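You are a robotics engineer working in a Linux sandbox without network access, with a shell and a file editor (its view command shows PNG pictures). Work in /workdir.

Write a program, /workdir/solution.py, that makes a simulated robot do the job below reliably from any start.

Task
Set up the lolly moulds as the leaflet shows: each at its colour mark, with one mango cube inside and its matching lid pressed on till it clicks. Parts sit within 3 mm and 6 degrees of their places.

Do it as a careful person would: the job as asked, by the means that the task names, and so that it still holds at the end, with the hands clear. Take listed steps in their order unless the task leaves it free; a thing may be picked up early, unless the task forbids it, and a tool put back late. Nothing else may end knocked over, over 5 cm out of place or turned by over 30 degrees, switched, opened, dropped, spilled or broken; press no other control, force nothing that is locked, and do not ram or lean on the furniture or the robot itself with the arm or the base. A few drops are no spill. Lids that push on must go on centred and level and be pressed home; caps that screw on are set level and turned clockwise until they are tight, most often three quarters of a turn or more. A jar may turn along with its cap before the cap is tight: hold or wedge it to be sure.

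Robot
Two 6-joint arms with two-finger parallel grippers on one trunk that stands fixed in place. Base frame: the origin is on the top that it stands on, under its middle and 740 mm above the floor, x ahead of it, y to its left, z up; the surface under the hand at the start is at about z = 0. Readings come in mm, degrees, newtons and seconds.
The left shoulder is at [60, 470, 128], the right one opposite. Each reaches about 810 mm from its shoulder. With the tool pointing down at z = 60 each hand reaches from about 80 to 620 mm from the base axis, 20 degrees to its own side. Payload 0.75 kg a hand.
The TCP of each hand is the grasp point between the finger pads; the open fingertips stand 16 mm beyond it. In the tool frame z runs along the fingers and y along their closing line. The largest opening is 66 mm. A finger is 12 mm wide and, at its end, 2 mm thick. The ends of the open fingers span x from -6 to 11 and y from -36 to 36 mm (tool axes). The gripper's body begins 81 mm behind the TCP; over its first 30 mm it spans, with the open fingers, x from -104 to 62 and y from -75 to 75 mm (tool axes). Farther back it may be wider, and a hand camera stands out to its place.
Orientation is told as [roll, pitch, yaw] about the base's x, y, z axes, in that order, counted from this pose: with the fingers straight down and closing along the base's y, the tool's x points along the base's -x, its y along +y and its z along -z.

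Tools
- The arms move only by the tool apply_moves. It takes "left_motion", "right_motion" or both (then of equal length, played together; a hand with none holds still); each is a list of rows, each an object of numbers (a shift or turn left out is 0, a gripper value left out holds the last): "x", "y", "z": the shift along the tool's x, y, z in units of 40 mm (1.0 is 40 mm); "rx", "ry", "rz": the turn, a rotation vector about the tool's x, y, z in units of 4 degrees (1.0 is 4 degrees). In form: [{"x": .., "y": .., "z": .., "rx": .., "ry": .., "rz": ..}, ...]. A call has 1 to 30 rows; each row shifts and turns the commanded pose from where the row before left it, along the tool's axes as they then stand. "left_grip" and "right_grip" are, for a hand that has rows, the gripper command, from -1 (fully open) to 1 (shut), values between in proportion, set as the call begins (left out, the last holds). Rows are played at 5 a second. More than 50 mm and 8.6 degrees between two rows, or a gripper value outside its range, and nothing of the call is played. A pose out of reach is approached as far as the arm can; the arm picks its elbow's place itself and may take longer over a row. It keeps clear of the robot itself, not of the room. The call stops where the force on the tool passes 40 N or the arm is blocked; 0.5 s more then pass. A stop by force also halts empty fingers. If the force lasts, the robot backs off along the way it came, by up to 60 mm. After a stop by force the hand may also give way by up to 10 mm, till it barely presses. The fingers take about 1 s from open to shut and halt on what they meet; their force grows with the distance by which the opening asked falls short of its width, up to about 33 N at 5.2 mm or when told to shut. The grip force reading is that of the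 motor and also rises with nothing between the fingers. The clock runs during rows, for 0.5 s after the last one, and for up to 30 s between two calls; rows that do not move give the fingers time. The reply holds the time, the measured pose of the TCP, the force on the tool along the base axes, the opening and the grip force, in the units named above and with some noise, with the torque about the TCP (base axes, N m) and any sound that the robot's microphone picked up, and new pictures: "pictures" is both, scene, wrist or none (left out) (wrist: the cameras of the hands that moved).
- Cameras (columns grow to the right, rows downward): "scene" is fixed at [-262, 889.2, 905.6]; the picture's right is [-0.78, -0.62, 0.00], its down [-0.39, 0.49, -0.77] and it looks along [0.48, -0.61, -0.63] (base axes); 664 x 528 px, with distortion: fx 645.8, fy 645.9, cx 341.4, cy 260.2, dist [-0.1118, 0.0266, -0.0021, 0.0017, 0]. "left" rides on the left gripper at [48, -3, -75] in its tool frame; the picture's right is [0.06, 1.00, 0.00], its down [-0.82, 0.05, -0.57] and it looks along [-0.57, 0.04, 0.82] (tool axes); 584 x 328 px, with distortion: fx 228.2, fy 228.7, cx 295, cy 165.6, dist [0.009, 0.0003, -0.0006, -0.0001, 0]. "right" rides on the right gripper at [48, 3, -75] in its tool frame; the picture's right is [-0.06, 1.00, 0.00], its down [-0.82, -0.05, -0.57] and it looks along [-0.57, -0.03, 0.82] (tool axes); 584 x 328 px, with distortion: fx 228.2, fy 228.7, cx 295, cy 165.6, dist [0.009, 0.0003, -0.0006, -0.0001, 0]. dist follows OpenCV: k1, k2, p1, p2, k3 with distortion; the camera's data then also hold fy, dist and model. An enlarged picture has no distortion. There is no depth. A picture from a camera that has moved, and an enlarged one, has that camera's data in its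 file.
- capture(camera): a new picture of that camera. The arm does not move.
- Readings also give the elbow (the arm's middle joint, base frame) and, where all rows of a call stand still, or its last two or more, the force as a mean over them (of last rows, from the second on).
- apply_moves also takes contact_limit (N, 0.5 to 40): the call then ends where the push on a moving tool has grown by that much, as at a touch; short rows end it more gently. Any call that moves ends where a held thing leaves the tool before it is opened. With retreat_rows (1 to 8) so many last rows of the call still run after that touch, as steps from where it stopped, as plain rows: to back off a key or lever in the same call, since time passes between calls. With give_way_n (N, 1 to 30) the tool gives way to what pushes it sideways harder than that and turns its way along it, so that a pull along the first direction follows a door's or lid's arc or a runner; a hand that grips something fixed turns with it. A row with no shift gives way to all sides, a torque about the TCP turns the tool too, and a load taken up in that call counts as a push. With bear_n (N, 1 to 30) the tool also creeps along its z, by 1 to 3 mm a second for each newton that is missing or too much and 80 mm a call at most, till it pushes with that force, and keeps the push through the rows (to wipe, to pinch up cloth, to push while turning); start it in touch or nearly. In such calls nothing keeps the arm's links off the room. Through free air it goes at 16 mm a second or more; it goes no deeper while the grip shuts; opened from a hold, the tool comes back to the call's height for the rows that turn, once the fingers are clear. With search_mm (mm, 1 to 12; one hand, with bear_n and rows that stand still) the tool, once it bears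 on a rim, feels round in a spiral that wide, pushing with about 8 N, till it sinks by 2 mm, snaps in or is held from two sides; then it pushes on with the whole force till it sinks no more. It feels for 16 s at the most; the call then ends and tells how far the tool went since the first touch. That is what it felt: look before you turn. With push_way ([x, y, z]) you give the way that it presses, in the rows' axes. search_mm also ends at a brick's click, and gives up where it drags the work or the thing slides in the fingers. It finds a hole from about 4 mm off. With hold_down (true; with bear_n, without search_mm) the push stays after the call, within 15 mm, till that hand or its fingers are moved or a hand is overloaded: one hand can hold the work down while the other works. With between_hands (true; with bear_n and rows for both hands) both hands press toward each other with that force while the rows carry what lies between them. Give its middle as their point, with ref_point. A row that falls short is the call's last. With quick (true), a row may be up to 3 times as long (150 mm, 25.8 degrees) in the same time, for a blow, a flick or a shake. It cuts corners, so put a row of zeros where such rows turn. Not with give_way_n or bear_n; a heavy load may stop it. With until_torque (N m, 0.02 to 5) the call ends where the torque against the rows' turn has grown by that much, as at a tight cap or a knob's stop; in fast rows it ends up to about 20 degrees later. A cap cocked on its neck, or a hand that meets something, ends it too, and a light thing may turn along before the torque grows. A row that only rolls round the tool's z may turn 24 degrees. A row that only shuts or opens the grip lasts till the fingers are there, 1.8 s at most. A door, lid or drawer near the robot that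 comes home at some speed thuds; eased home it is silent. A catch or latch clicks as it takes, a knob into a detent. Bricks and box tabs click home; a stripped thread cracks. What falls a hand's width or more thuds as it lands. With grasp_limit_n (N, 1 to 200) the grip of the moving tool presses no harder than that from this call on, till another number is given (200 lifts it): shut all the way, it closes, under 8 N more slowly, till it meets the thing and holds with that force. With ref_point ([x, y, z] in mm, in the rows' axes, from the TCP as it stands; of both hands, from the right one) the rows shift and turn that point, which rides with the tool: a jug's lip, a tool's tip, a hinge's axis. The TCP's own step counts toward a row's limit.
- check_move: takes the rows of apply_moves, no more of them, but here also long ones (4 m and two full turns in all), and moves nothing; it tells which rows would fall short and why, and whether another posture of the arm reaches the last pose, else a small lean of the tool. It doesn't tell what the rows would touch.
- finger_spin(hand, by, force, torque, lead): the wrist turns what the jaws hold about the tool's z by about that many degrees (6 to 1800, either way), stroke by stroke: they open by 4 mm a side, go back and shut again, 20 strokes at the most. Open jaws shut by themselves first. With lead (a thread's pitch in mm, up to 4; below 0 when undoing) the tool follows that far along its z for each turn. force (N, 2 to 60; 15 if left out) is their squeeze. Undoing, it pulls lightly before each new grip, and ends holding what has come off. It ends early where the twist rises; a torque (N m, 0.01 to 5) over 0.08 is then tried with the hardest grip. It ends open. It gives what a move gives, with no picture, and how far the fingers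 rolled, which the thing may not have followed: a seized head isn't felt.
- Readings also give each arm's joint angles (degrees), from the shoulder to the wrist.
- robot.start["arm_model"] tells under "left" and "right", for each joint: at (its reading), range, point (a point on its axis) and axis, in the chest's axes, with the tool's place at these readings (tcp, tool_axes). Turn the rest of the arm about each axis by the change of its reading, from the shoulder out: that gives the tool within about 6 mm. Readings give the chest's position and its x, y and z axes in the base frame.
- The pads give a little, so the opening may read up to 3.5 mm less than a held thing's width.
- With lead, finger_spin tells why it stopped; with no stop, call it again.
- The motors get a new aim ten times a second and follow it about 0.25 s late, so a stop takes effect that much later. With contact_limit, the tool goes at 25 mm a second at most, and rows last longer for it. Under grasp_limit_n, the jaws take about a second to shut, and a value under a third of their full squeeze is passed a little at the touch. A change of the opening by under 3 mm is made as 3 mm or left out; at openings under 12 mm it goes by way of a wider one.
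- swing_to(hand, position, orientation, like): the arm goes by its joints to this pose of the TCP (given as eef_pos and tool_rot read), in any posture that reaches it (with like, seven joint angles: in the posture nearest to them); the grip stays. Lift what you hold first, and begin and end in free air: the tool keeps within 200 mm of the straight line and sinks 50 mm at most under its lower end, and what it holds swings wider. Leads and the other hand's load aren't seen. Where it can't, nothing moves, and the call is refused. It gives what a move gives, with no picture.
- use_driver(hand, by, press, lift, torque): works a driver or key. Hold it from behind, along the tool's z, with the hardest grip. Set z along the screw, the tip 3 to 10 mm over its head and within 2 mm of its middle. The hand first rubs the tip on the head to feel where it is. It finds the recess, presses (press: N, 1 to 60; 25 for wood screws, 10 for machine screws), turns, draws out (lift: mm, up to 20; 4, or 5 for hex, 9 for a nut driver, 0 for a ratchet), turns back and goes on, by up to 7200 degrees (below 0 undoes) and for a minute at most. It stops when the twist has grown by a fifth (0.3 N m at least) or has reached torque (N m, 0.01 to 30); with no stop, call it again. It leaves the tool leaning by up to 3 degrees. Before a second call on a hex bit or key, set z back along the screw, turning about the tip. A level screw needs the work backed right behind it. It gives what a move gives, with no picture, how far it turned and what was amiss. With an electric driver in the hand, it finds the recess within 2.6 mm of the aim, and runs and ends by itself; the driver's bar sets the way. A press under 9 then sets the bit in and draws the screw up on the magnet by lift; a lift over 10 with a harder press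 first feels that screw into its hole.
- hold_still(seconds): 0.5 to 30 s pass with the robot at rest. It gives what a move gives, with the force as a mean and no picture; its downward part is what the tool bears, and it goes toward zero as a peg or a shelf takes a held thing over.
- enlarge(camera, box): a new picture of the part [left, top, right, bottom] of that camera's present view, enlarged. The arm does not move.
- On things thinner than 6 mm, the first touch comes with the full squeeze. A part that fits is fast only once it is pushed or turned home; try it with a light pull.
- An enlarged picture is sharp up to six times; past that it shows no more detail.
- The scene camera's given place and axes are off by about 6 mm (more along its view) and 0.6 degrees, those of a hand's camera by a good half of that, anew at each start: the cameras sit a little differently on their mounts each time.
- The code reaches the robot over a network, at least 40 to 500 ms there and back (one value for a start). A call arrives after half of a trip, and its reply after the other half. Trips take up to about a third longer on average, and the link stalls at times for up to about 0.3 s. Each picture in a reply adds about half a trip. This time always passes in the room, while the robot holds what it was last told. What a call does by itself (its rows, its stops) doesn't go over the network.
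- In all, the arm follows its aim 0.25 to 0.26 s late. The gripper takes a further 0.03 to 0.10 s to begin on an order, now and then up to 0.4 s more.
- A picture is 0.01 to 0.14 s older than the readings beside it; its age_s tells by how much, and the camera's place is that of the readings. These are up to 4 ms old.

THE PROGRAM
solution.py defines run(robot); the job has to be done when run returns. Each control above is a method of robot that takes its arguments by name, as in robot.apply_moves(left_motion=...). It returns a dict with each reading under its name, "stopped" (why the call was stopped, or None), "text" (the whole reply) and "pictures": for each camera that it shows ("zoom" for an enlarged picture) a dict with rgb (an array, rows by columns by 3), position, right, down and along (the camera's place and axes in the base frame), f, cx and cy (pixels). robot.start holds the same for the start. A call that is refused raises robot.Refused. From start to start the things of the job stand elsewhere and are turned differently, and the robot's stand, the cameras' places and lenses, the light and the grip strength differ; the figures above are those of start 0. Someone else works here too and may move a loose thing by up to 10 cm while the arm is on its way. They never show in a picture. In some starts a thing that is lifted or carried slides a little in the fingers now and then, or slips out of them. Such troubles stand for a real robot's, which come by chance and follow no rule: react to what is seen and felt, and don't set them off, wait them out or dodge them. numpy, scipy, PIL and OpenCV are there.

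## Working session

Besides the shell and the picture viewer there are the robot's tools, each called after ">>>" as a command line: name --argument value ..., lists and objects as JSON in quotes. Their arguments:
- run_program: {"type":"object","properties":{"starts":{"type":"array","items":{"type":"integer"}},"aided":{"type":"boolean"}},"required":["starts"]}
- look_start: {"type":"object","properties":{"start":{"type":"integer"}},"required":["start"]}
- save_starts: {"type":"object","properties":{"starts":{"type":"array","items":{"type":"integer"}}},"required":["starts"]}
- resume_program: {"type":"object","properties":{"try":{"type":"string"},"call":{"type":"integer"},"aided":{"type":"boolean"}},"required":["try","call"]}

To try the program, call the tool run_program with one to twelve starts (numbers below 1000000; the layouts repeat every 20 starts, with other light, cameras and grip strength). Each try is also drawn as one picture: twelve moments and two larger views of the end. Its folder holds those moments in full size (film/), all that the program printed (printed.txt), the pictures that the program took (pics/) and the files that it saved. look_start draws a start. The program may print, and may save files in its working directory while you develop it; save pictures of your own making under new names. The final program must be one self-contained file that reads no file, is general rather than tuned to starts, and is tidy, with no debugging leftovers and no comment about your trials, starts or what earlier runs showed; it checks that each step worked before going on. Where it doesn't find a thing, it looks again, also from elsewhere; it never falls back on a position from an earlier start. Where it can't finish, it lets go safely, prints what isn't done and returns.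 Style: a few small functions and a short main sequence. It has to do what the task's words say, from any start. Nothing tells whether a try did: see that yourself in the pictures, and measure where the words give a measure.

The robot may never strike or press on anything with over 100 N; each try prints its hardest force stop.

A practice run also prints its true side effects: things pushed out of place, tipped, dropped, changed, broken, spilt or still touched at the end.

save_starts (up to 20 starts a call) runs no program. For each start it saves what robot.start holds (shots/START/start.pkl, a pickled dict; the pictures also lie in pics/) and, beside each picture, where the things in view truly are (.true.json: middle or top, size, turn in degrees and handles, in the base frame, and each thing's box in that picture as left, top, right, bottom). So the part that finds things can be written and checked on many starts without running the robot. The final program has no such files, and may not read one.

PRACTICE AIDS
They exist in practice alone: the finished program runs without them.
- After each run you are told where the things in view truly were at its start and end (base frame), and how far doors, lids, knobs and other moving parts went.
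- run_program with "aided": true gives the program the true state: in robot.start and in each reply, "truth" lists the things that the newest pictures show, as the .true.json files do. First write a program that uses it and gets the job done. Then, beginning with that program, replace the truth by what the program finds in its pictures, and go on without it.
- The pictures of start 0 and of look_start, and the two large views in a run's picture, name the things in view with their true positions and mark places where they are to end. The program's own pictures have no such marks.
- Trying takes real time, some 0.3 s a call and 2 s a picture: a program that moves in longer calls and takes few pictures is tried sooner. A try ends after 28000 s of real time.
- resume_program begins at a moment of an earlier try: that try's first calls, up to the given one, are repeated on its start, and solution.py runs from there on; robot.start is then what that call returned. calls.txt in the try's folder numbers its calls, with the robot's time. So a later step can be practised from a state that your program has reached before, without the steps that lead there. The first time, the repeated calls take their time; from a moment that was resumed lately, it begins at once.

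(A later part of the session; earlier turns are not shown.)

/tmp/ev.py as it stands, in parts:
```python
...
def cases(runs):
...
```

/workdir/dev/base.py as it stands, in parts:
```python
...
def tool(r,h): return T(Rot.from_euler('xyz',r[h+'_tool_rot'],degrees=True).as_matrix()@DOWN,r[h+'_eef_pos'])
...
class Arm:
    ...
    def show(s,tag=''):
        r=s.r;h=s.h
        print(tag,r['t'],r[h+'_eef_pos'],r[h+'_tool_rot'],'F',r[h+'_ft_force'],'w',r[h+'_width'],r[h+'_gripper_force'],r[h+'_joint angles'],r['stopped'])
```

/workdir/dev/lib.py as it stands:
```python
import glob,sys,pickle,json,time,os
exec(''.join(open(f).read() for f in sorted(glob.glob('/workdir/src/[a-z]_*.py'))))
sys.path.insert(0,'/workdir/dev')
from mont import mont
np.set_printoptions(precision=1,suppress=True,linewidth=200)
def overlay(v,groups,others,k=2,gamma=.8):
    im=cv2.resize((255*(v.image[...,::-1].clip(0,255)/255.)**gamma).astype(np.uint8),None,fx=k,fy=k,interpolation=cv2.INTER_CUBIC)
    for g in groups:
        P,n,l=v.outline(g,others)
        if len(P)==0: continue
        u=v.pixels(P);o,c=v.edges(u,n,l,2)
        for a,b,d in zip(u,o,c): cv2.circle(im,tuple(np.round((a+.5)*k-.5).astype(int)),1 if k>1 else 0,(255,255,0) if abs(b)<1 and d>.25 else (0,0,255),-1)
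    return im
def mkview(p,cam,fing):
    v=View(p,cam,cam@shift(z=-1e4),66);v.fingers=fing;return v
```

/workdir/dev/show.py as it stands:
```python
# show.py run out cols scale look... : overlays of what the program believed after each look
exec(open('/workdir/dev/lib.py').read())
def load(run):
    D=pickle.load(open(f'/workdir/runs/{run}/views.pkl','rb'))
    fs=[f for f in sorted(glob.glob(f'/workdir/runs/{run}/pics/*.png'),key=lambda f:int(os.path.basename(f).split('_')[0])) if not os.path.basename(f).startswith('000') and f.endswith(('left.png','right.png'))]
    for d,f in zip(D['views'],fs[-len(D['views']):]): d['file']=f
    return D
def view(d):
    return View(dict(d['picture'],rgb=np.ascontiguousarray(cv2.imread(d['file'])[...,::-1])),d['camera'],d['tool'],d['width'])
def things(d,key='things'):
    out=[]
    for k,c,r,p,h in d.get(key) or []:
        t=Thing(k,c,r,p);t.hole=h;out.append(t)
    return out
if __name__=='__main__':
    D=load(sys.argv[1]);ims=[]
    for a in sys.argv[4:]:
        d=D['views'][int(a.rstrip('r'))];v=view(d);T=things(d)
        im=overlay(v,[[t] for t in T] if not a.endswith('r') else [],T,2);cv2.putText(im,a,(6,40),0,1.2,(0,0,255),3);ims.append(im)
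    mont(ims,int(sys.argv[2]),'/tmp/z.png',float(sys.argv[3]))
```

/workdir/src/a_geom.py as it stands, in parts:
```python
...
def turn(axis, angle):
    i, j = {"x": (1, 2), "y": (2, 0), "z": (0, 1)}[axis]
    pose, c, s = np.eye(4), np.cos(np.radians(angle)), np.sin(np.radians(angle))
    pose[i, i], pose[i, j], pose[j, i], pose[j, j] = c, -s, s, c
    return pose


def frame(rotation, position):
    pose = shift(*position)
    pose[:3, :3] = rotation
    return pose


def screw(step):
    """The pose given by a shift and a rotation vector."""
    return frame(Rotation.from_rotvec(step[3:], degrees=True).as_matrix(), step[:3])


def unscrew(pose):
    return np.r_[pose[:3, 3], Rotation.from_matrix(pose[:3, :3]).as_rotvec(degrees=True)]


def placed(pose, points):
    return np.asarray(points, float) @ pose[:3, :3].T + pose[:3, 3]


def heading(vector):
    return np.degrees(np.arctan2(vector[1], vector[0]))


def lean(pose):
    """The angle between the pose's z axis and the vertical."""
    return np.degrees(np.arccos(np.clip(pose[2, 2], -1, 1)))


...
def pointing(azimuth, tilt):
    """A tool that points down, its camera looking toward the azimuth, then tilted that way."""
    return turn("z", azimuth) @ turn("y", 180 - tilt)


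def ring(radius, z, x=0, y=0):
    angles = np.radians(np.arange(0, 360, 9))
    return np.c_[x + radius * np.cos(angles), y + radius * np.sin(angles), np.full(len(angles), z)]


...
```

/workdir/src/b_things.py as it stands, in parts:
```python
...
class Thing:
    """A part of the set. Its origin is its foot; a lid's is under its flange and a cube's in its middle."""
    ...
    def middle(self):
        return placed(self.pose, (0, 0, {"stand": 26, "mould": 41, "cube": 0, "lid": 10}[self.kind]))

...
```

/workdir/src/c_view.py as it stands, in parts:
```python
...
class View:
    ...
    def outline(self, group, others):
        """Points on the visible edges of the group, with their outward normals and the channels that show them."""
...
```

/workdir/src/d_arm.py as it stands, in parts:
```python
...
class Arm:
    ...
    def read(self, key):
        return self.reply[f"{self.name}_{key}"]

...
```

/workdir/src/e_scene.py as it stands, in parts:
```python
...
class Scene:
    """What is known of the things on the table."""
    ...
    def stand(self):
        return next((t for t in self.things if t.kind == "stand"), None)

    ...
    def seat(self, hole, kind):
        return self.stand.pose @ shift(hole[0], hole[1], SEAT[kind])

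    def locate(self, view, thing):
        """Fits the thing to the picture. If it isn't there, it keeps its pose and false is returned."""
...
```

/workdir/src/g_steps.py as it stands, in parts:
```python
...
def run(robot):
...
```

```bash
cd /workdir; time python3 /tmp/ev.py 2>&1 | awk '{print}' | cut -c1-120
```

```text
start1 mould t24 w42 err [-0.7 -0.9  0.9] true [-0.2 -0.7 51. ] tilt 0
start1 mould t15 w43 err [ 0.4 -0.9  3. ] true [ 0.  -1.6 50. ] tilt 1
start1 mould t12 w43 err [-1.6  0.   1.6] true [-1.7 -0.5 52. ] tilt 0
start1 mould t1 w43 err [-0.1 -0.4  1.2] true [-0.1 -0.9 50. ] tilt 0
start1 mould t0 w41 err [-2.8  0.8  4. ] true [-3.1 -0.3 56. ] tilt 1
start1 mould t1 w42 err [-0.1  0.4  1.5] true [-0.2 -0.2 52. ] tilt 0
start1 lid t24 w22 err [-2.6 -0.1  1.2] true [-2.2  0.3 13. ] tilt 2
start1 lid t28 w22 err [-0.7  0.5  0.8] true [-0.3  1.  10. ] tilt 4
start1 lid t17 w22 err [  0.3 -70.6 -14.4] true [ -0.3 -70.5   0. ] tilt 0
start1 lid t12 w11 err [-1.   1.6 -3.9] true [-0.7  1.9  5. ] tilt 3
start1 lid t0 w11 err [ 68.3   2.4 -11.8] true [68.   2.1  0. ] tilt 0
start1 lid t0 w11 err [ 69.6  71.7 -12.4] true [69.3 71.7  0. ] tilt 0
start12 mould t24 w42 err [-1.2 -0.2  0.7] true [-1.5 -0.1 46. ] tilt 1
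start12 mould t24 w42 err [-0.5 -1.   0.5] true [ 0.2 -2.  50. ] tilt 1
start12 mould t15 w43 err [-0.1 -0.8 -0. ] true [-0.2 -1.2 50. ] tilt 1
start12 mould t12 w42 err [ 0.6 -0.4  0.4] true [ 0.9 -0.5 54. ] tilt 0
start12 mould t1 w42 err [0.3 0.1 0.6] true [ 1.3  0.2 49. ] tilt 1
start12 mould t0 w41 err [-0.1 -0.3  0.3] true [ 0.1  0.2 52. ] tilt 0
start12 lid t54 w23 err [-243.4  119.   -38.8] true [-243.1  119.   -34. ] tilt 0
start15 mould t42 w43 err [-2.3  0.4  1.5] true [-2.2  0.3 55. ] tilt 1
start15 mould t34 w43 err [-0.8 -0.6  0.7] true [-1.1 -1.1 54. ] tilt 0
start15 mould t24 w42 err [ 0.2 -0.5  3.3] true [ 0.1 -1.  50. ] tilt 3
start15 mould t15 w42 err [ 0.3  0.3 -0.8] true [-0.1  0.4 49. ] tilt 0
start15 mould t12 w43 err [-0.9 -0.8  1.2] true [-0.7 -1.4 54. ] tilt 0
start15 mould t1 w42 err [-1.4 -0.5  0.6] true [-1.5 -1.1 49. ] tilt 0
start15 lid t46 w23 err [ -67.8 -291.8  -45.3] true [ -67.6 -290.1  -34. ] tilt 0
start16 mould t56 w44 err [-2.4 -0.6  0.6] true [-2.2 -0.4 51. ] tilt 0
start16 mould t49 w44 err [-2.1  0.1 -0.7] true [-2.3  0.4 42. ] tilt 0
start16 mould t24 w42 err [-1.2  1.1  0.5] true [-1.3  1.4 49. ] tilt 0
start16 mould t34 w42 err [-3.2 -0.2  0.6] true [-2.9 -0.1 52. ] tilt 0
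start16 mould t25 w42 err [-2.5 -0.7  0.7] true [-2.9 -1.  52. ] tilt 0
start16 mould t15 w42 err [ 0.6 -0.4 -0.2] true [ 0.5 -0.9 48. ] tilt 0
start16 lid t12 w11 err [ 0.5 -0.7 -1.6] true [ 1.  -0.1  9. ] tilt 0
start16 lid t1 w11 err [-0.6 -0.1  0. ] true [-1.1 -0.9 11. ] tilt 0
start16 lid t0 w11 err [70.4 -1.1 -9.2] true [70.3 -0.8  0. ] tilt 0
start16 lid t0 w11 err [140.2  -2.5 -10.1] true [140.7  -2.4   0. ] tilt 0
start16 lid t1 w11 err [-0.9 -0.7 -1.2] true [-1.1 -0.9  9. ] tilt 0
start16 lid t0 w11 err [ 68.7  -0.6 -10.3] true [69.3 -1.   0. ] tilt 0
start6 mould t41 w42 err [-1.8 -0.8 -0.8] true [-2.2 -0.5 52. ] tilt 0
start6 mould t24 w42 err [-1.7 -0.6  1.3] true [-1.7 -0.4 50. ] tilt 1
start6 mould t34 w43 err [ 0.8 -0.8 -2.3] true [ 0.5 -0.4 50. ] tilt 1
start6 mould t24 w42 err [-0.6  0.7  1.6] true [-0.6  0.3 51. ] tilt 1
start6 mould t24 w42 err [-2.8  0.4  2.6] true [-2.7 -0.5 56. ] tilt 2
start6 mould t11 w41 err [-1.  -0.2  1.3] true [-0.7  0.3 50. ] tilt 1
start6 lid t1 w11 err [-0.1 -2.   0.6] true [ 0.3 -1.4 11. ] tilt 1
start6 lid t0 w11 err [-0.6  0.6 -1. ] true [ 0.  0. 10.] tilt 1
start6 lid t5 w11 err [69.  -0.7 -9.2] true [69.1 -1.   0. ] tilt 0
start6 lid t6 w11 err [-0.5  2.2 -3. ] true [-1.2  1.9  7. ] tilt 6
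start6 lid t0 w11 err [ 70.2 -68.4  -9.8] true [ 70.6 -69.    0. ] tilt 0
start6 lid t0 w11 err [ 70.1  -0.3 -10.5] true [70.8 -0.2  0. ] tilt 0
start8 mould t24 w43 err [-1.5 -0.7  0.9] true [-2.3 -0.4 53. ] tilt 1
start8 mould t12 w43 err [-0.9  0.3  0.8] true [-1.6  0.6 50. ] tilt 1
start8 mould t13 w42 err [-1.1 -0.6  1.5] true [-1.3 -1.  50. ] tilt 1
start8 mould t1 w42 err [ 0.   1.7 -0.4] true [-0.8  1.2 50. ] tilt 1
start8 mould t1 w42 err [-0.6  0.3  1. ] true [-0.6  0.5 51. ] tilt 1
start8 mould t0 w42 err [-0.6  0.4  0.1] true [ 0.   0.7 50. ] tilt 0
start8 lid t48 w11 err [-304.8   -9.8  -44.8] true [-305.    -9.5  -34. ] tilt 0
start8 lid t34 w11 err [-304.4  -94.   -43.5] true [-304.7  -94.1  -34. ] tilt 0
start8 lid t30 w11 err [235.4  25.  -44.5] true [235.2  24.8 -34. ] tilt 0
start8 lid t24 w11 err [-0.  -0.2 -1.6] true [-1.1  0.8  5. ] tilt 0
start8 lid t12 w11 err [ 0.3 -0.5 -0.3] true [0. 0. 7.] tilt 0
start8 lid t1 w11 err [-0.2  0.5  0.2] true [-0.2  1.  10. ] tilt 0
start9 mould t49 w43 err [-2.8 -1.2  0.6] true [-3.2 -1.  52. ] tilt 3
start9 mould t42 w43 err [-2.8 -0.   0.2] true [-3.1 -0.8 53. ] tilt 1
start9 mould t34 w43 err [-2.1  0.4  0.7] true [-2.3  0.4 51. ] tilt 0
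start9 mould t24 w43 err [-2.6 -0.  -0.8] true [-2.6 -0.7 49. ] tilt 0
start9 mould t12 w42 err [-1.8 -0.2  1.2] true [-1.8 -0.4 52. ] tilt 1
start9 mould t12 w43 err [-1.5  0.7 -1. ] true [-1.6  1.1 49. ] tilt 1
start9 lid t15 w11 err [-0.3 -1.1  0.6] true [-0. -1.  5.] tilt 1
start9 lid t6 w11 err [ 0.  -0.3 -3.6] true [ 1. -0.  4.] tilt 5
start9 lid t1 w11 err [ 69.6   1.  -10.5] true [69.1  1.4  0. ] tilt 0
start9 lid t1 w11 err [-0.4 -1.5 -0.4] true [-0. -1.  9.] tilt 1
start9 lid t0 w11 err [69.9 68.8 -9.2] true [69.5 68.7  0. ] tilt 0
start9 lid t1 w11 err [ 68.8   0.5 -10.1] true [69.1  0.1  0. ] tilt 0
real	0m0.710s
user	0m0.827s
sys	0m0.065s
```

```bash
cd /workdir; grep -E "look|stand" runs/013_start18/log.txt | sed -n '24,40p' | cut -c1-120; grep -B3 -A1 "stand False" runs/013_start1/log.txt | cut -c1-120 | head -12; grep -hE "update.*(-[a-z]+@|\[ *-?[0-9]{2}\.)" runs/01[23]_start{1,3,5,6,8,9,15,16,18}/log.txt | cut -c1-150 | head -30
```

```text
[48] look 21 left <[330.4 299.9 228.6] az-32 t1>
[50] look 22 left <[201.6 300.6 231.6] az-50 t1>
[52] look 23 left <[328.6 451.3 223.9] az-4 t1>
[54] look 24 left <[201.1 449.2 231.6] az-8 t1>
[56] look 25 left <[416.2 342.8 128.7] az-2 t33>
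[59] look 26 left <[433.8 345.6 107.5] az-4 t34>
[66] look 27 left <[457.7 344.7 123.6] az-4 t34>
[68] look 28 left <[338.3 -30.3 220.7] az-68 t14>
[68] stand False [0. 0. 0.] 0.0
[70] look 29 left <[341.3 -29.1 220.3] az-68 t14>
[70] stand False [0. 0. 0.] 0.0
[72] look 30 left <[338.2 -28.8 222.9] az-68 t15>
[72] stand False [0. 0. 0.] 0.0
[74] look 31 left <[339.3 -28.6 226.6] az-68 t15>
[74] stand False [0. 0. 0.] 0.0
[76] look 32 left <[339.1 -28.8 226.8] az-68 t15>
[76] stand False [0. 0. 0.] 0.0
[451] take (right glid@[ 414. -204.   92.] <[ 410.1 -205.8   90.4] az5 t24> <[ 0.   0.4 42.9] az90 t24> 24) -> True
[452]   r n29 <[350.  -99.3 245.3] az-109 t13> F[-16.7 -24.1 -22.1] w19.9/33.4   
[453] look 116 right <[350.  -99.3 245.3] az-109 t13>
[453] stand False [0. 0. 0.] 0.0
[453] held True moved in tool axes [ 3.2 -0.9 -0.3] [ 0.  -0.  -0.1]
[454]   r n8 <[ 342.1 -106.5  239.4] az-109 t16> F[-15.7 -23.  -18.3] w19.9/32.4   
[455] look 117 right <[ 342.1 -106.5  239.4] az-109 t16>
[455] stand False [0. 0. 0.] 0.0
[455] held True moved in tool axes [-0.2  0.1 -0.1] [-0.1 -0.   0. ]
[456]   r n8 <[ 344.2 -105.9  248. ] az-110 t14> F[-15.9 -21.3 -18.5] w19.9/32.7   
[457] look 118 right <[ 344.2 -105.9  248. ] az-110 t14>
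[457] stand False [0. 0. 0.] 0.0
[114] update -gmould@[472. 230.  43.] +gmould@[479. 305.  44.]
[7] update -mcube@[248. 181.  16.] ~mcube@[211. 129.  16.][ 8.1  3.  -0.1]
[10] update -omould@[421.  98.  44.] -omould@[335. 101.  44.] -gmould@[341. 180.  44.] -mcube@[246. 125.  16.] +gmould@[315. 156.  41.] +omould@[405. 
[7] update -mcube@[249. 181.  16.]
[10] update -omould@[421.  98.  44.] -omould@[335. 101.  44.] -gmould@[341. 181.  44.] -mcube@[246. 125.  16.] +gmould@[315. 156.  39.] +omould@[405. 
[10] update -omould@[485. 289.  44.] +gmould@[472. 318.  44.] +omould@[500. 249.  45.] +omould@[385. 241.  44.]
[16] update -glid@[ 401. -185.   59.] -glid@[ 314. -206.   57.] -plid@[ 331. -283.   59.] -plid@[ 422. -263.   59.] +glid@[ 395. -241.   60.] +glid@[ 
[19] update -mcube@[277. 299.  16.] -gmould@[472. 318.  44.] -omould@[500. 249.  45.] -omould@[385. 241.  44.] -glid@[ 299. -253.   60.] +glid@[ 312. 
[76] update -gmould@[463. 330.  44.] +gmould@[433. 340.  44.]
[310] update -mcube@[286. 277.  16.]
[312] update -mcube@[244. 277.  16.] +mcube@[290. 275.  16.]
[314] update -mcube@[290. 275.  16.]
[335] update -mcube@[287. 270.  16.]
[337] update -mcube@[244. 271.  16.]
[357] update -mcube@[245. 268.  16.] +mcube@[290. 287.  16.] +mcube@[246. 277.  16.]
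[408] update -plid@[ 404. -274.   59.] +plid@[ 404. -275.   57.]
[437] update -plid@[ 404. -275.   57.] +plid@[ 309. -292.   57.] +plid@[ 402. -276.   56.]
[532] update -mcube@[246. 277.  16.] +plid@[ 400. -270.   57.] ~plid@[ 310. -286.   57.][0.6 6.1 0.1]
[523] update -plid@[ 324. -333.   57.] ~glid@[ 321. -247.   58.][9.8 6.2 0. ] ~olid@[ 344. -409.   57.][ 9.5  6.  -0.2]
[526] update -plid@[ 409. -321.   58.] +plid@[ 418. -314.   57.]
[531] update -plid@[ 419. -319.   58.] +plid@[ 419. -318.   58.]
[82] update -gmould@[452. 184.  43.]
```

```bash
cd /workdir; python3 dev/show.py 013_start18 2 0.55 28 27; cp /tmp/z.png /tmp/z1.png; python3 dev/show.py 013_start1 2 0.55 116 117r; python3 -c "
import cv2,numpy as np
cv2.imwrite('/tmp/z.png',np.vstack([cv2.imread('/tmp/z1.png'),cv2.imread('/tmp/z.png')]))"; grep -nE "update.*-gmould" runs/01[23]*/log.txt | cut -c1-120
```

```text
runs/012_start16/log.txt:114:[82] update -gmould@[452. 184.  43.]
runs/012_start3/log.txt:158:[114] update -gmould@[472. 230.  43.] +gmould@[479. 305.  44.]
runs/012_start6/log.txt:14:[10] update -omould@[421.  98.  44.] -omould@[335. 101.  44.] -gmould@[341. 180.  44.] -mcube
runs/012_start8/log.txt:25:[19] update -mcube@[277. 299.  16.] -gmould@[472. 318.  44.] -omould@[500. 249.  45.] -omould
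runs/012_start8/log.txt:96:[76] update -gmould@[463. 330.  44.] +gmould@[433. 340.  44.]
runs/013_start6/log.txt:14:[10] update -omould@[421.  98.  44.] -omould@[335. 101.  44.] -gmould@[341. 181.  44.] -mcube
```

View /tmp/z.png

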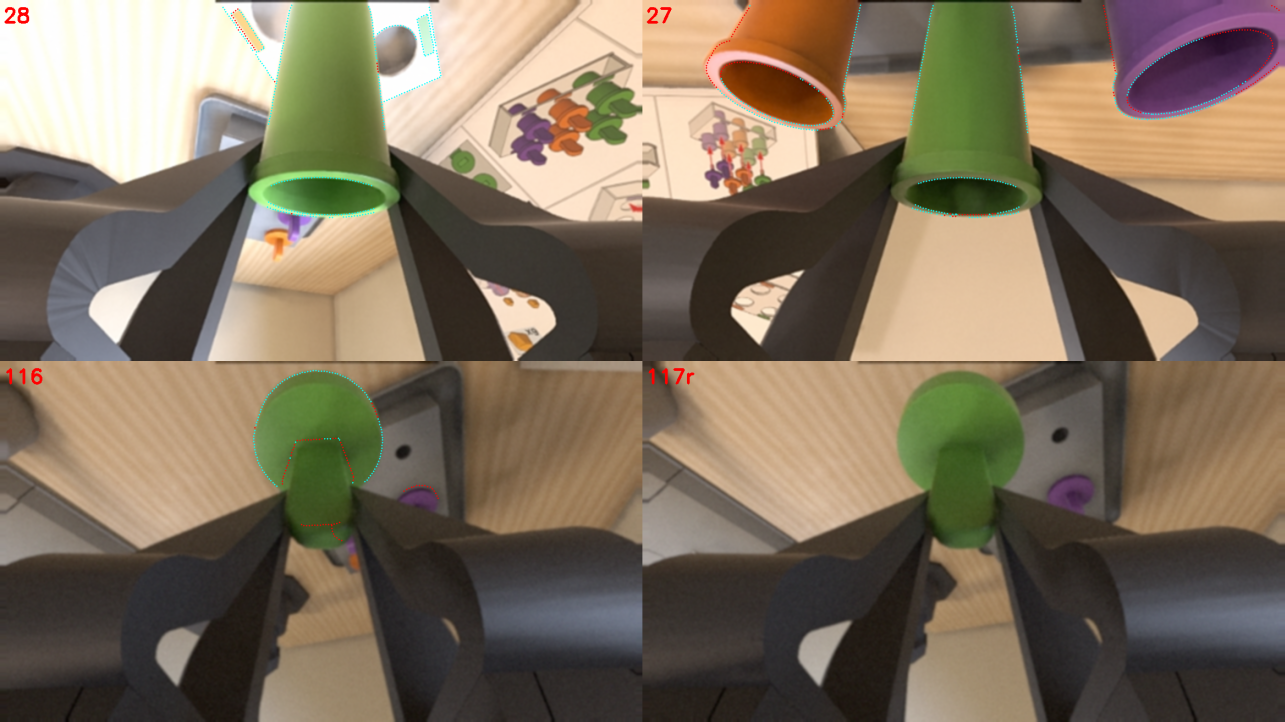

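```bash
cd /workdir; cat > /tmp/ev2.py <<'E'
exec(open('/tmp/ev.py').read().split("if __name__=='__main__':\n  for r")[0])
import collections
res=collections.defaultdict(list)
for r,kind,hole,S,hc,tgt,h in cases(sorted(os.path.basename(x) for x in glob.glob('/workdir/runs/013*'))):
    g=S['gate'];tool=g['tag'][3];mid=(0,0,41) if kind=='mould' else (0,0,5.5)
    true=hc-np.r_[tgt,48 if kind=='mould' else 89]
    if norm(true[:2])>8: continue
    az=heading(-tool[:,0]);R=turn('z',-az)[:3,:3];t=180-lean(tool);row=[]
    for tag in ('aim','over','raised','p10','p-12','gate'):
        if tag not in S: row.append(' '*18);continue
        d=S[tag];v=view(d);sc=Scene();sc.things=things(d,'before')
        held=min([x for x in sc.things if x.kind==kind and not x.hole],key=lambda x:norm(x.middle()-d['tool'][:3,3])) 
        held.pose=d['tool']@g['in_hand']
        b=sc.stand.pose
        ok=sc.locate(v,sc.stand)
        n=len(list(v.outline([sc.stand]+[x for x in sc.things if x.hole],sc.things))[0])
        if not ok: row.append(f'   -  n{n:3d}'.ljust(18));continue
        e=R@(true-(placed(g['tool']@g['in_hand'],mid)-placed(sc.seat(hole,kind),mid)))
        res[kind,t>27,tag].append(e);row.append(f'{e[0]:4.1f} {e[1]:4.1f} n{n:3d}'.ljust(18))
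    if t>27: print(r[4:].ljust(8),kind[0],f't{t:2.0f}',*row)
for k in sorted(res): a=np.array(res[k]);print(k,len(a),a.mean(0),a.std(0).round(2).tolist())
E
time python3 /tmp/ev2.py
```

```text
start1   l t28 -0.7  0.5 n304     -0.8  0.3 n256        -  n  0         -1.8 -1.2 n341     -1.8 -1.5 n206     -0.7  0.3 n440    
start15  m t42 -2.3  0.4 n198     -2.1  0.5 n 40        -  n  0         -2.2  0.3 n247        -  n136         -2.5  0.4 n 52    
start15  m t34 -0.8 -0.6 n167     -1.4 -0.1 n232     -5.3  2.9 n 60     -1.1 -0.7 n165     -0.4 -0.5 n201     -2.4 -0.7 n244    
start16  m t56 -2.3 -0.6 n178        -  n  0            -  n  0         -2.2 -0.8 n156     -1.6 -1.8 n164        -  n 20        
start16  m t49 -2.2  0.0 n152     -0.3  0.4 n180        -  n  0         -2.3 -0.2 n178     -1.3 -0.8 n215     -1.5 -0.2 n322    
start16  m t34 -3.2 -0.2 n140     -1.6  0.1 n359     -1.4  0.1 n158     -2.9 -0.1 n108     -1.2 -0.7 n309     -1.4 -0.0 n377    
start6   m t41 -1.8 -0.8 n204     -2.5 -0.7 n126        -  n  0         -1.5 -0.7 n207     -2.0 -0.9 n147     -2.7 -0.6 n173    
start6   m t34  0.9 -0.8 n241      0.2  0.1 n358        -  n  0         -0.1 -0.8 n241     -1.6  0.4 n103      2.0  0.1 n394    
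start9   m t49 -2.8 -1.2 n257        -  n  0            -  n  0         -3.2 -1.4 n170        -  n161            -  n 56        
start9   m t42 -2.8 -0.0 n187     -2.1  0.2 n260        -  n  0         -2.6  0.6 n168     -2.8 -0.3 n217     -1.9  0.1 n322    
start9   m t34 -2.1  0.4 n252     -2.0  0.1 n343     -2.9 -0.1 n 64     -2.0  0.2 n213     -2.2 -0.7 n183     -2.5 -0.1 n393    
('lid', np.False_, 'aim') 14 [-0.5 -0.2 -1. ] [0.69, 1.01, 1.53]
('lid', np.False_, 'gate') 14 [-0.9 -0.4 -0.7] [0.91, 1.09, 1.54]
('lid', np.False_, 'over') 14 [-0.5 -0.2 -0.9] [0.74, 1.04, 1.43]
('lid', np.False_, 'p-12') 14 [-0.5 -0.4 -0.7] [0.73, 1.11, 1.66]
('lid', np.False_, 'p10') 2 [-0.9 -1.5 -1.7] [0.23, 0.19, 2.21]
('lid', np.False_, 'raised') 14 [-0.5 -0.4 -1.1] [0.99, 0.97, 1.28]
('lid', np.True_, 'aim') 1 [-0.7  0.5  0.8] [0.0, 0.0, 0.0]
('lid', np.True_, 'gate') 1 [-0.7  0.3  0.9] [0.0, 0.0, 0.0]
('lid', np.True_, 'over') 1 [-0.8  0.3  0.7] [0.0, 0.0, 0.0]
('lid', np.True_, 'p-12') 1 [-1.8 -1.5  1.5] [0.0, 0.0, 0.0]
('lid', np.True_, 'p10') 1 [-1.8 -1.2  0.7] [0.0, 0.0, 0.0]
('mould', np.False_, 'aim') 32 [-0.8 -0.1  0.9] [0.95, 0.63, 1.12]
('mould', np.False_, 'gate') 32 [-0.9 -0.2  1. ] [0.99, 0.64, 1.13]
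('mould', np.False_, 'over') 32 [-0.9 -0.1  1. ] [0.98, 0.59, 1.08]
('mould', np.False_, 'p-12') 32 [-0.7 -0.3  0.8] [1.04, 0.91, 1.22]
('mould', np.False_, 'p10') 10 [-1.3 -0.2  0.7] [1.04, 0.54, 1.31]
('mould', np.False_, 'raised') 30 [-0.9 -0.   0.9] [0.98, 0.57, 1.27]
('mould', np.True_, 'aim') 10 [-2.  -0.3  0.1] [1.14, 0.52, 0.99]
('mould', np.True_, 'gate') 8 [-1.6 -0.1  0.2] [1.44, 0.36, 1.34]
('mould', np.True_, 'over') 8 [-1.5  0.1  0.1] [0.88, 0.33, 1.11]
('mould', np.True_, 'p-12') 8 [-1.6 -0.7 -0. ] [0.67, 0.58, 0.97]
('mould', np.True_, 'p10') 10 [-2.  -0.4 -0.1] [0.85, 0.58, 1.18]
('mould', np.True_, 'raised') 3 [-3.2  1.   0.3] [1.58, 1.39, 0.7]
real	0m24.231s
user	0m24.700s
sys	0m0.472s
```

```bash
cd /workdir; cat > /tmp/ev3.py <<'E'
exec(open('/tmp/ev.py').read().split("if __name__=='__main__':\n  for r")[0])
import collections
def prep():
  C=[]
  for r,kind,hole,S,hc,tgt,h in cases(sorted(os.path.basename(x) for x in glob.glob('/workdir/runs/013*'))):
    g=S['gate'];tool=g['tag'][3];true=hc-np.r_[tgt,48 if kind=='mould' else 89]
    if norm(true[:2])>8 or g['width']>18 and kind=='lid': continue
    az=heading(-tool[:,0]);R=turn('z',-az)[:3,:3];t=180-lean(tool);seats=[]
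    for tag in ('aim','over','p10','gate'):
        if tag not in S: continue
        d=S[tag];v=view(d);sc=Scene();sc.things=things(d,'before')
        held=min([x for x in sc.things if x.kind==kind and not x.hole],key=lambda x:norm(x.middle()-d['tool'][:3,3]));held.pose=d['tool']@g['in_hand']
        if sc.locate(v,sc.stand) and len(list(v.outline([sc.stand],sc.things))[0])>100: seats.append(sc.seat(hole,kind))
    C.append(dict(r=r,kind=kind,S=S,true=true,R=R,t=t,seat=np.mean(seats,0),tilt=h['tilt']))
  return C
if os.path.exists('/tmp/C.pkl'): C=pickle.load(open('/tmp/C.pkl','rb'))
else: C=prep();pickle.dump(C,open('/tmp/C.pkl','wb'))
VC={}
def vw(c,tag):
    k=(id(c),tag)
    if k not in VC: VC[k]=view(c['S'][tag]);VC[k].tint=None
    return VC[k]
def err(c,H):
    mid=(0,0,41) if c['kind']=='mould' else (0,0,5.5)
    return c['R']@(c['true']-(placed(c['S']['gate']['tool']@H,mid)-placed(c['seat'],mid)))
def fit(c,tag,H,freedom,reaches=(6,4,3,3,0)):
    d=c['S'][tag];T=things(d,'before');kind=c['kind']
    loose=[x for x in T if x.kind==kind and not x.hole]
    held=min(loose,key=lambda x:norm(x.middle()-d['tool'][:3,3])) if tag=='lift' else min([x for x in things(c['S']['lift'],'before') if x.kind==kind and not x.hole],key=lambda x:norm(x.middle()-c['S']['lift']['tool'][:3,3]))
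    if tag!='lift':
        i=int(np.argmin([norm(x.middle()-d['tool'][:3,3]) if x in loose else 1e9 for x in T]));held=T[i]
    held.pose=d['tool']@H
    s=vw(c,tag).fit([held],T,freedom,reaches,d['tool'])[0]
    return inv(d['tool'])@held.pose,s
def report(name,kind,f):
    E=np.array([err(c,f(c)) for c in C if c['kind']==kind]);t=np.array([c['t'] for c in C if c['kind']==kind])
    print(name.ljust(30),*[f'{E[m].mean(0)} {E[m].std(0).round(2).tolist()}' for m in (t<8,(t>8)&(t<27),t>27) if m.any()],'rms',np.sqrt((E[:,:2]**2).sum(1).mean()).round(2))
    return E
if __name__=='__main__':
  for kind in('mould','lid'):
    report('grasp',kind,lambda c:c['S']['lift']['in_hand'])
    report('as run',kind,lambda c:c['S']['gate']['in_hand'])
    for tag in('lift','aim','p-12','gate'):
        report(tag,kind,lambda c:fit(c,tag,c['S']['lift']['in_hand'],(3,2,3,.4,.4,1))[0])
    for fr in((1,1,1,.4,.4,1),(1.5,2,1.5,.4,1.5,1),(3,2,3,1,1,1),(3,2,3,.1,.1,1)):
        report(str(fr),kind,lambda c:fit(c,'lift',c['S']['lift']['in_hand'],fr)[0])
E
time python3 /tmp/ev3.py
```

```text
grasp                          [-1.2  0.7  1.1] [1.43, 1.42, 1.09] [-0.8 -0.3  1.2] [1.45, 1.36, 1.22] [-1.8  0.2  1. ] [1.3, 1.76, 0.69] rms 2.4
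as run                         [-0.6  0.2  1. ] [0.87, 0.68, 1.22] [-1.  -0.3  0.9] [0.97, 0.5, 1.04] [-2.  -0.4  0. ] [0.73, 0.52, 1.24] rms 1.66
lift                           [-1.3  0.6  0.3] [1.14, 0.82, 1.29] [-1.1 -0.   0.5] [1.5, 1.18, 1.21] [-1.9 -0.1  0.1] [1.27, 0.78, 0.84] rms 2.22
aim                            [-0.5  0.2  0.9] [0.94, 0.68, 1.3] [-0.8 -0.3  0.5] [1.27, 0.5, 1.93] [-1.9 -0.4  0.4] [0.89, 0.55, 0.8] rms 1.72
p-12                           [-0.4  0.2 -0.2] [0.74, 0.73, 1.35] [-0.7 -0.3  0.5] [1.41, 0.65, 1.08] [-1.8 -0.3  0.7] [1.03, 0.61, 0.83] rms 1.75
gate                           [-0.6  0.4  0.3] [0.77, 1.25, 0.57] [-0.6 -0.2  0.3] [1.54, 0.7, 1.86] [-1.8 -0.3  0. ] [0.67, 0.38, 0.45] rms 1.8
(1, 1, 1, 0.4, 0.4, 1)         [-1.3  0.6  0.3] [1.14, 0.82, 1.29] [-1.1 -0.   0.5] [1.49, 1.16, 1.2] [-2.  -0.1  0.1] [1.26, 0.78, 0.83] rms 2.22
(1.5, 2, 1.5, 0.4, 1.5, 1)     [-1.3  0.6  0.3] [1.14, 0.82, 1.3] [-1.  -0.   0.5] [1.54, 1.18, 1.22] [-1.9 -0.1  0.1] [1.28, 0.78, 0.82] rms 2.23
(3, 2, 3, 1, 1, 1)             [-1.3  0.6  0.3] [1.14, 0.82, 1.3] [-1.1 -0.   0.5] [1.53, 1.15, 1.22] [-1.9 -0.1  0.1] [1.28, 0.78, 0.84] rms 2.22
(3, 2, 3, 0.1, 0.1, 1)         [-1.2  0.6  0.3] [1.19, 0.83, 1.31] [-1.1 -0.   0.6] [1.48, 1.18, 1.24] [-1.9 -0.1  0.1] [1.26, 0.78, 0.84] rms 2.21
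numpy/_core/fromnumeric.py:3860: RuntimeWarning: Mean of empty slice.
  return _methods._mean(a, axis=axis, dtype=dtype,
numpy/_core/_methods.py:144: RuntimeWarning: invalid value encountered in scalar divide
  ret = ret.dtype.type(ret / rcount)
Traceback (most recent call last):
  File "/tmp/ev3.py", line 41, in <module>
    report('grasp',kind,lambda c:c['S']['lift']['in_hand'])
    ~~~~~~^^^^^^^^^^^^^^^^^^^^^^^^^^^^^^^^^^^^^^^^^^^^^^^^^
  File "/tmp/ev3.py", line 36, in report
    E=np.array([err(c,f(c)) for c in C if c['kind']==kind]);t=np.array([c['t'] for c in C if c['kind']==kind])
                ~~~^^^^^^^^
  File "/tmp/ev3.py", line 25, in err
    return c['R']@(c['true']-(placed(c['S']['gate']['tool']@H,mid)-placed(c['seat'],mid)))
                                                                   ~~~~~~^^^^^^^^^^^^^^^
  File "<string>", line 50, in placed
IndexError: invalid index to scalar variable.

real	0m25.011s
user	0m25.091s
sys	0m1.058s
```

```bash
cd /workdir; cat > /tmp/m.py <<'E'
exec(open('/workdir/dev/show.py').read().split("if __name__")[0])
np.set_printoptions(precision=2)
for r in ('013_start9','013_start16','012_start3'):
    D=load(r)
    for n in ('left','right'):
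        M=[]
        for d in D['views']:
            if d['arm']!=n or 'reading' not in d: continue
            p=d['picture'];axes=Rotation.from_matrix(np.c_[p['right'],p['down'],p['along']]).as_matrix()
            M.append(inv(d['reading'])@frame(axes,p['position']))
        if not M: continue
        U=np.array([unscrew(m@inv(M[0])) for m in M]);U-=np.median(U,0);print(r,n,len(U),U.std(0),np.percentile(norm(U[:,:3],axis=1),[50,75,90,100]))
print(D['views'][5]['picture'].keys())
E
python3 /tmp/m.py; head -30 runs/013_start9/calls.txt | cut -c1-150; grep -n "capture" -r dev/*.py | head -5
```

```text
013_start9 left 104 [0.9  0.89 0.53 0.07 0.08 0.06] [0.98 1.6  2.55 3.41]
013_start9 right 67 [1.09 1.43 0.67 0.07 0.08 0.06] [1.2  3.07 3.34 4.74]
013_start16 left 88 [0.59 0.82 0.37 0.04 0.05 0.03] [0.79 1.45 1.84 2.04]
013_start16 right 84 [0.67 0.52 0.33 0.05 0.05 0.04] [0.53 0.87 1.89 2.32]
dict_keys(['position', 'right', 'down', 'along', 'f', 'cx', 'cy', 'fy', 'dist', 'model', 'age_s'])
1 4.0 s apply_moves
2 8.4 s apply_moves
3 8.8 s capture
4 15.9 s apply_moves
5 16.2 s capture
6 22.8 s apply_moves
7 23.2 s capture
8 29.9 s apply_moves
9 30.3 s capture
10 37.9 s apply_moves
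11 38.2 s capture
12 44.2 s apply_moves
13 44.6 s capture
14 54.0 s apply_moves
15 54.4 s capture
16 61.6 s apply_moves
17 61.9 s capture
18 67.1 s apply_moves
19 67.4 s capture
20 75.2 s apply_moves
21 75.6 s capture
22 81.9 s apply_moves
23 82.2 s capture
24 92.1 s apply_moves
25 93.4 s apply_moves
26 93.8 s capture
27 99.7 s apply_moves
28 104.7 s apply_moves
29 105.1 s capture
30 112.8 s apply_moves
dev/base.py:40:        p=s.robot.capture(camera=s.h)['pictures'][s.h]
dev/wrap.py:84:    def capture(self, **k):
dev/wrap.py:85:        p = self._r.capture(**k); _S["truth"] = p.get("truth"); return p
```

```bash
cd /workdir; python3 - <<'E'
s=open('/workdir/dev/show.py').read()
s=s.replace("    return D\n","""    for n in ('left','right'):
        V=[d for d in D['views'] if d['arm']==n and 'reading' in d]
        if not V or 'fixed' in D: continue
        st=pickle.load(open(f'/workdir/shots/{int(run.split("start")[1])%20}/start.pkl','rb'));p=st['pictures'][n]
        rd=frame(Rotation.from_euler('xyz',st[n+'_tool_rot'],degrees=True).as_matrix(),st[n+'_eef_pos'])@pointing(0,0)
        m=inv(rd)@frame(Rotation.from_matrix(np.c_[p['right'],p['down'],p['along']]).as_matrix(),p['position'])
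        D['mount',n]=m
        for d in V: d['stale']=d['tool'];d['tool']=d['camera']@inv(m@screw(D['errors'][n][9:]))
    return D
""",1)
open('/workdir/dev/show.py','w').write(s)
E
sed -i 's/^    C.append(dict(r=r/    if seats: C.append(dict(r=r/' /tmp/ev3.py; rm /tmp/C.pkl; python3 /tmp/ev3.py; python3 - <<'E'
exec(open('/workdir/dev/show.py').read().split("if __name__")[0])
np.set_printoptions(precision=2)
for r in('013_start9','013_start16'):
  D=load(r)
  for n in('left','right'): print(unscrew(D['mount',n]),np.median([unscrew(inv(d['stale'])@d['tool']) for d in D['views'][25:] if d['arm']==n],0))
E
```

```text
grasp                          [-0.4  0.7  1.4] [1.13, 1.65, 1.06] [-0.6 -0.1  1.4] [1.22, 1.04, 1.28] [-1.8  0.6  0.7] [1.19, 1.9, 1.17] rms 2.16
as run                         [0.2 0.2 1.3] [1.24, 1.49, 1.07] [-0.8 -0.1  1.1] [1.3, 1.39, 1.02] [-2.   0.1 -0.2] [0.89, 1.44, 0.88] rms 2.2
lift                           [-0.8  0.2  0.9] [0.79, 0.55, 1.1] [-1.  -0.1  0.8] [1.05, 0.54, 1.0] [-1.9 -0.3  0.2] [1.21, 0.7, 0.62] rms 1.72
aim                            [-0.5  0.1  0.7] [1.0, 0.51, 1.17] [-1.  -0.2  0.9] [0.96, 0.56, 1.0] [-1.9 -0.3  0.2] [1.0, 0.6, 0.46] rms 1.68
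p-12                           [-0.6  0.1  0.5] [0.53, 0.47, 0.57] [-1.1 -0.2  0.8] [1.06, 0.52, 0.89] [-1.3 -0.1  0.1] [1.77, 0.79, 0.95] rms 1.71
gate                           [-0.3  0.1  0.3] [0.68, 0.45, 0.56] [-0.7 -0.2  0.6] [1.37, 0.56, 0.87] [-1.6 -0.2 -0. ] [0.73, 0.37, 0.41] rms 1.56
(1, 1, 1, 0.4, 0.4, 1)         [-0.8  0.3  0.9] [0.8, 0.56, 1.1] [-1.  -0.1  0.8] [1.05, 0.54, 1.0] [-1.9 -0.2  0.2] [1.19, 0.7, 0.62] rms 1.73
(1.5, 2, 1.5, 0.4, 1.5, 1)     [-0.8  0.2  0.9] [0.79, 0.55, 1.1] [-0.9 -0.1  0.7] [1.01, 0.56, 1.03] [-1.9 -0.3  0.2] [1.22, 0.69, 0.6] rms 1.68
(3, 2, 3, 1, 1, 1)             [-0.8  0.3  0.9] [0.8, 0.56, 1.1] [-0.9 -0.1  0.8] [0.97, 0.56, 1.03] [-1.9 -0.3  0.2] [1.23, 0.7, 0.62] rms 1.68
(3, 2, 3, 0.1, 0.1, 1)         [-0.7  0.2  1. ] [0.83, 0.57, 1.12] [-1.  -0.1  0.8] [1.04, 0.54, 1.03] [-1.9 -0.3  0.2] [1.2, 0.7, 0.62] rms 1.72
grasp                          [-1.2  0.7 -0.6] [1.47, 2.28, 0.9] [-2.5 -0.3  0.3] [1.46, 1.19, 0.76] rms 3.12
as run                         [-2.5  0.1 -1.4] [0.05, 0.37, 1.98] [-2.7 -1.  -0.3] [0.29, 0.24, 1.14] rms 2.75
lift                           [-0.1  0.2 -0.7] [0.34, 0.39, 0.49] [-0.4 -0.7 -0.3] [0.41, 0.18, 0.33] rms 0.78
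aim                            [ 0.3  0.2 -0.6] [0.26, 0.44, 0.52] [-0.9 -0.5 -0.5] [1.1, 0.1, 0.84] rms 1.24
p-12                           [-0.   0.3 -0.2] [0.33, 0.52, 0.56] [-0.5 -0.6  0.1] [0.55, 0.17, 0.31] rms 0.88
gate                           [-0.5  0.2 -0.4] [0.29, 0.49, 0.47] [-0.4 -0.6 -0. ] [0.36, 0.14, 0.21] rms 0.82
(1, 1, 1, 0.4, 0.4, 1)         [-0.1  0.2 -0.5] [0.41, 0.45, 0.69] [-0.6 -0.7  0.1] [0.48, 0.19, 0.41] rms 0.9
(1.5, 2, 1.5, 0.4, 1.5, 1)     [-0.   0.2 -1. ] [0.35, 0.39, 0.53] [-0.4 -0.7  0. ] [0.42, 0.19, 0.32] rms 0.8
(3, 2, 3, 1, 1, 1)             [-0.   0.2 -0.8] [0.34, 0.4, 0.48] [-0.4 -0.7 -0.2] [0.39, 0.17, 0.36] rms 0.77
(3, 2, 3, 0.1, 0.1, 1)         [-0.1  0.2 -0.7] [0.35, 0.39, 0.36] [-0.4 -0.7 -0.3] [0.39, 0.18, 0.36] rms 0.77
[ 49.54  -2.76 -74.81 -28.08 -26.45  83.63] [-0.81 -1.29 -0.23  0.01 -0.05 -0.03]
[ 49.33   1.78 -73.99 -26.83 -28.59  90.17] [-0.42  2.36 -0.15 -0.06  0.05 -0.02]
[ 47.67  -1.83 -74.93 -28.06 -26.36  83.66] [ 0.85 -0.56 -0.13  0.06 -0.05 -0.05]
[ 48.35   3.74 -74.15 -26.85 -28.52  90.15] [-1.37 -0.15  0.03 -0.07 -0.02  0.03]
```

```bash
cd /workdir; cat > /tmp/ev4.py <<'E'
exec(open('/tmp/ev3.py').read().split("if __name__=='__main__':\n  for kind")[0])
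P0=Thing.parts
def mk(rf,rb,rr,ri,dark=True):
    def parts(self,eye):
        if self.kind!='mould': return P0(self,eye)
        c=self.colour;foot=ring(20.8,45) if self.hole else ring(rf,0)
        p=[(np.r_[foot,ring(rb,76)],c),(np.r_[ring(rr,76),ring(rr,82)],c)]
        return p+[(ring(ri,82),'dark' if dark else None)]*bool(eye[2]>92)
    return parts
F=(3,2,3,.4,.4,1)
def two(c):
    H=fit(c,'lift',c['S']['lift']['in_hand'],F)[0];return fit(c,'aim',H,F)[0]
for a in ((19,22,24,20),(19,22,24,20,False),(18.8,21.8,23.8,20),(18.8,21.8,24,20),(19,22,23.7,20),(19,21.5,24,20),(18.5,22,24,20),(19,21.5,23.7,20),(19,21.2,23.7,20),(18.6,21.6,23.6,19.7)):
    Thing.parts=mk(*a);E=report(str(a),'mould',two)
    R=[c['r'] for c in C if c['kind']=='mould'];print('     ',[round(float(E[[x==r for x in R],0].mean()),1) for r in sorted(set(R))])
E
python3 /tmp/ev4.py
```

```text
(19, 22, 24, 20)               [-0.5  0.2  0.7] [1.0, 0.49, 1.18] [-0.9 -0.2  0.8] [0.87, 0.55, 0.89] [-1.9 -0.3  0.2] [1.02, 0.59, 0.47] rms 1.63
      [-0.7, -0.4, -0.7, -1.9, -1.4, -0.7, -1.8]
(19, 22, 24, 20, False)        [-0.5  0.2  0.5] [1.04, 0.48, 1.4] [-1.1 -0.2  1.6] [1.02, 0.59, 1.67] [-2.1 -0.3  0.8] [0.98, 0.59, 0.69] rms 1.78
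      [-0.4, -0.9, -1.0, -1.9, -1.7, -0.8, -1.9]
(18.8, 21.8, 23.8, 20)         [-0.3  0.1  0.4] [0.99, 0.49, 1.16] [-0.6 -0.2  0.5] [0.79, 0.57, 0.93] [-1.2 -0.3  0.1] [0.94, 0.59, 0.49] rms 1.31
      [-0.6, -0.2, -0.3, -1.3, -1.0, -0.3, -1.2]
(18.8, 21.8, 24, 20)           [-0.4  0.1  0.6] [0.98, 0.49, 1.16] [-0.7 -0.2  0.6] [0.77, 0.56, 0.88] [-1.2 -0.3  0.1] [0.95, 0.59, 0.49] rms 1.31
      [-0.6, -0.2, -0.4, -1.3, -1.0, -0.4, -1.3]
(19, 22, 23.7, 20)             [-0.4  0.1  0.4] [1.01, 0.48, 1.16] [-0.9 -0.2  0.6] [0.89, 0.56, 0.99] [-1.9 -0.3  0.2] [1.02, 0.59, 0.47] rms 1.62
      [-0.7, -0.4, -0.7, -1.8, -1.4, -0.6, -1.8]
(19, 21.5, 24, 20)             [-0.5  0.1  0.7] [1.01, 0.51, 1.19] [-0.8 -0.2  0.7] [0.81, 0.58, 0.89] [-1.2 -0.3  0.1] [0.94, 0.58, 0.46] rms 1.37
      [-0.7, -0.3, -0.4, -1.4, -1.0, -0.5, -1.3]
(18.5, 22, 24, 20)             [-0.2  0.2  0.5] [0.96, 0.49, 1.15] [-0.4 -0.2  0.5] [0.73, 0.55, 0.87] [-0.9 -0.3  0. ] [0.98, 0.59, 0.53] rms 1.17
      [-0.4, -0.0, -0.2, -1.0, -0.6, -0.2, -1.0]
(19, 21.5, 23.7, 20)           [-0.4  0.1  0.4] [1.01, 0.5, 1.16] [-0.7 -0.2  0.6] [0.83, 0.58, 0.98] [-1.2 -0.3  0.1] [0.94, 0.59, 0.47] rms 1.36
      [-0.7, -0.3, -0.3, -1.4, -1.0, -0.4, -1.3]
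(19, 21.2, 23.7, 20)           [-0.4  0.1  0.4] [1.01, 0.51, 1.16] [-0.7 -0.2  0.5] [0.8, 0.59, 0.98] [-0.7 -0.3  0. ] [0.9, 0.57, 0.47] rms 1.24
      [-0.6, -0.3, -0.1, -1.1, -0.8, -0.3, -1.1]
(18.6, 21.6, 23.6, 19.7)       [ 0.1  0.2 -0.3] [0.97, 0.5, 1.16] [-0.1 -0.2 -0. ] [0.73, 0.56, 0.99] [-0.4 -0.3 -0.1] [0.94, 0.6, 0.58] rms 1.05
      [-0.1, 0.3, 0.2, -0.6, -0.3, 0.1, -0.6]
```

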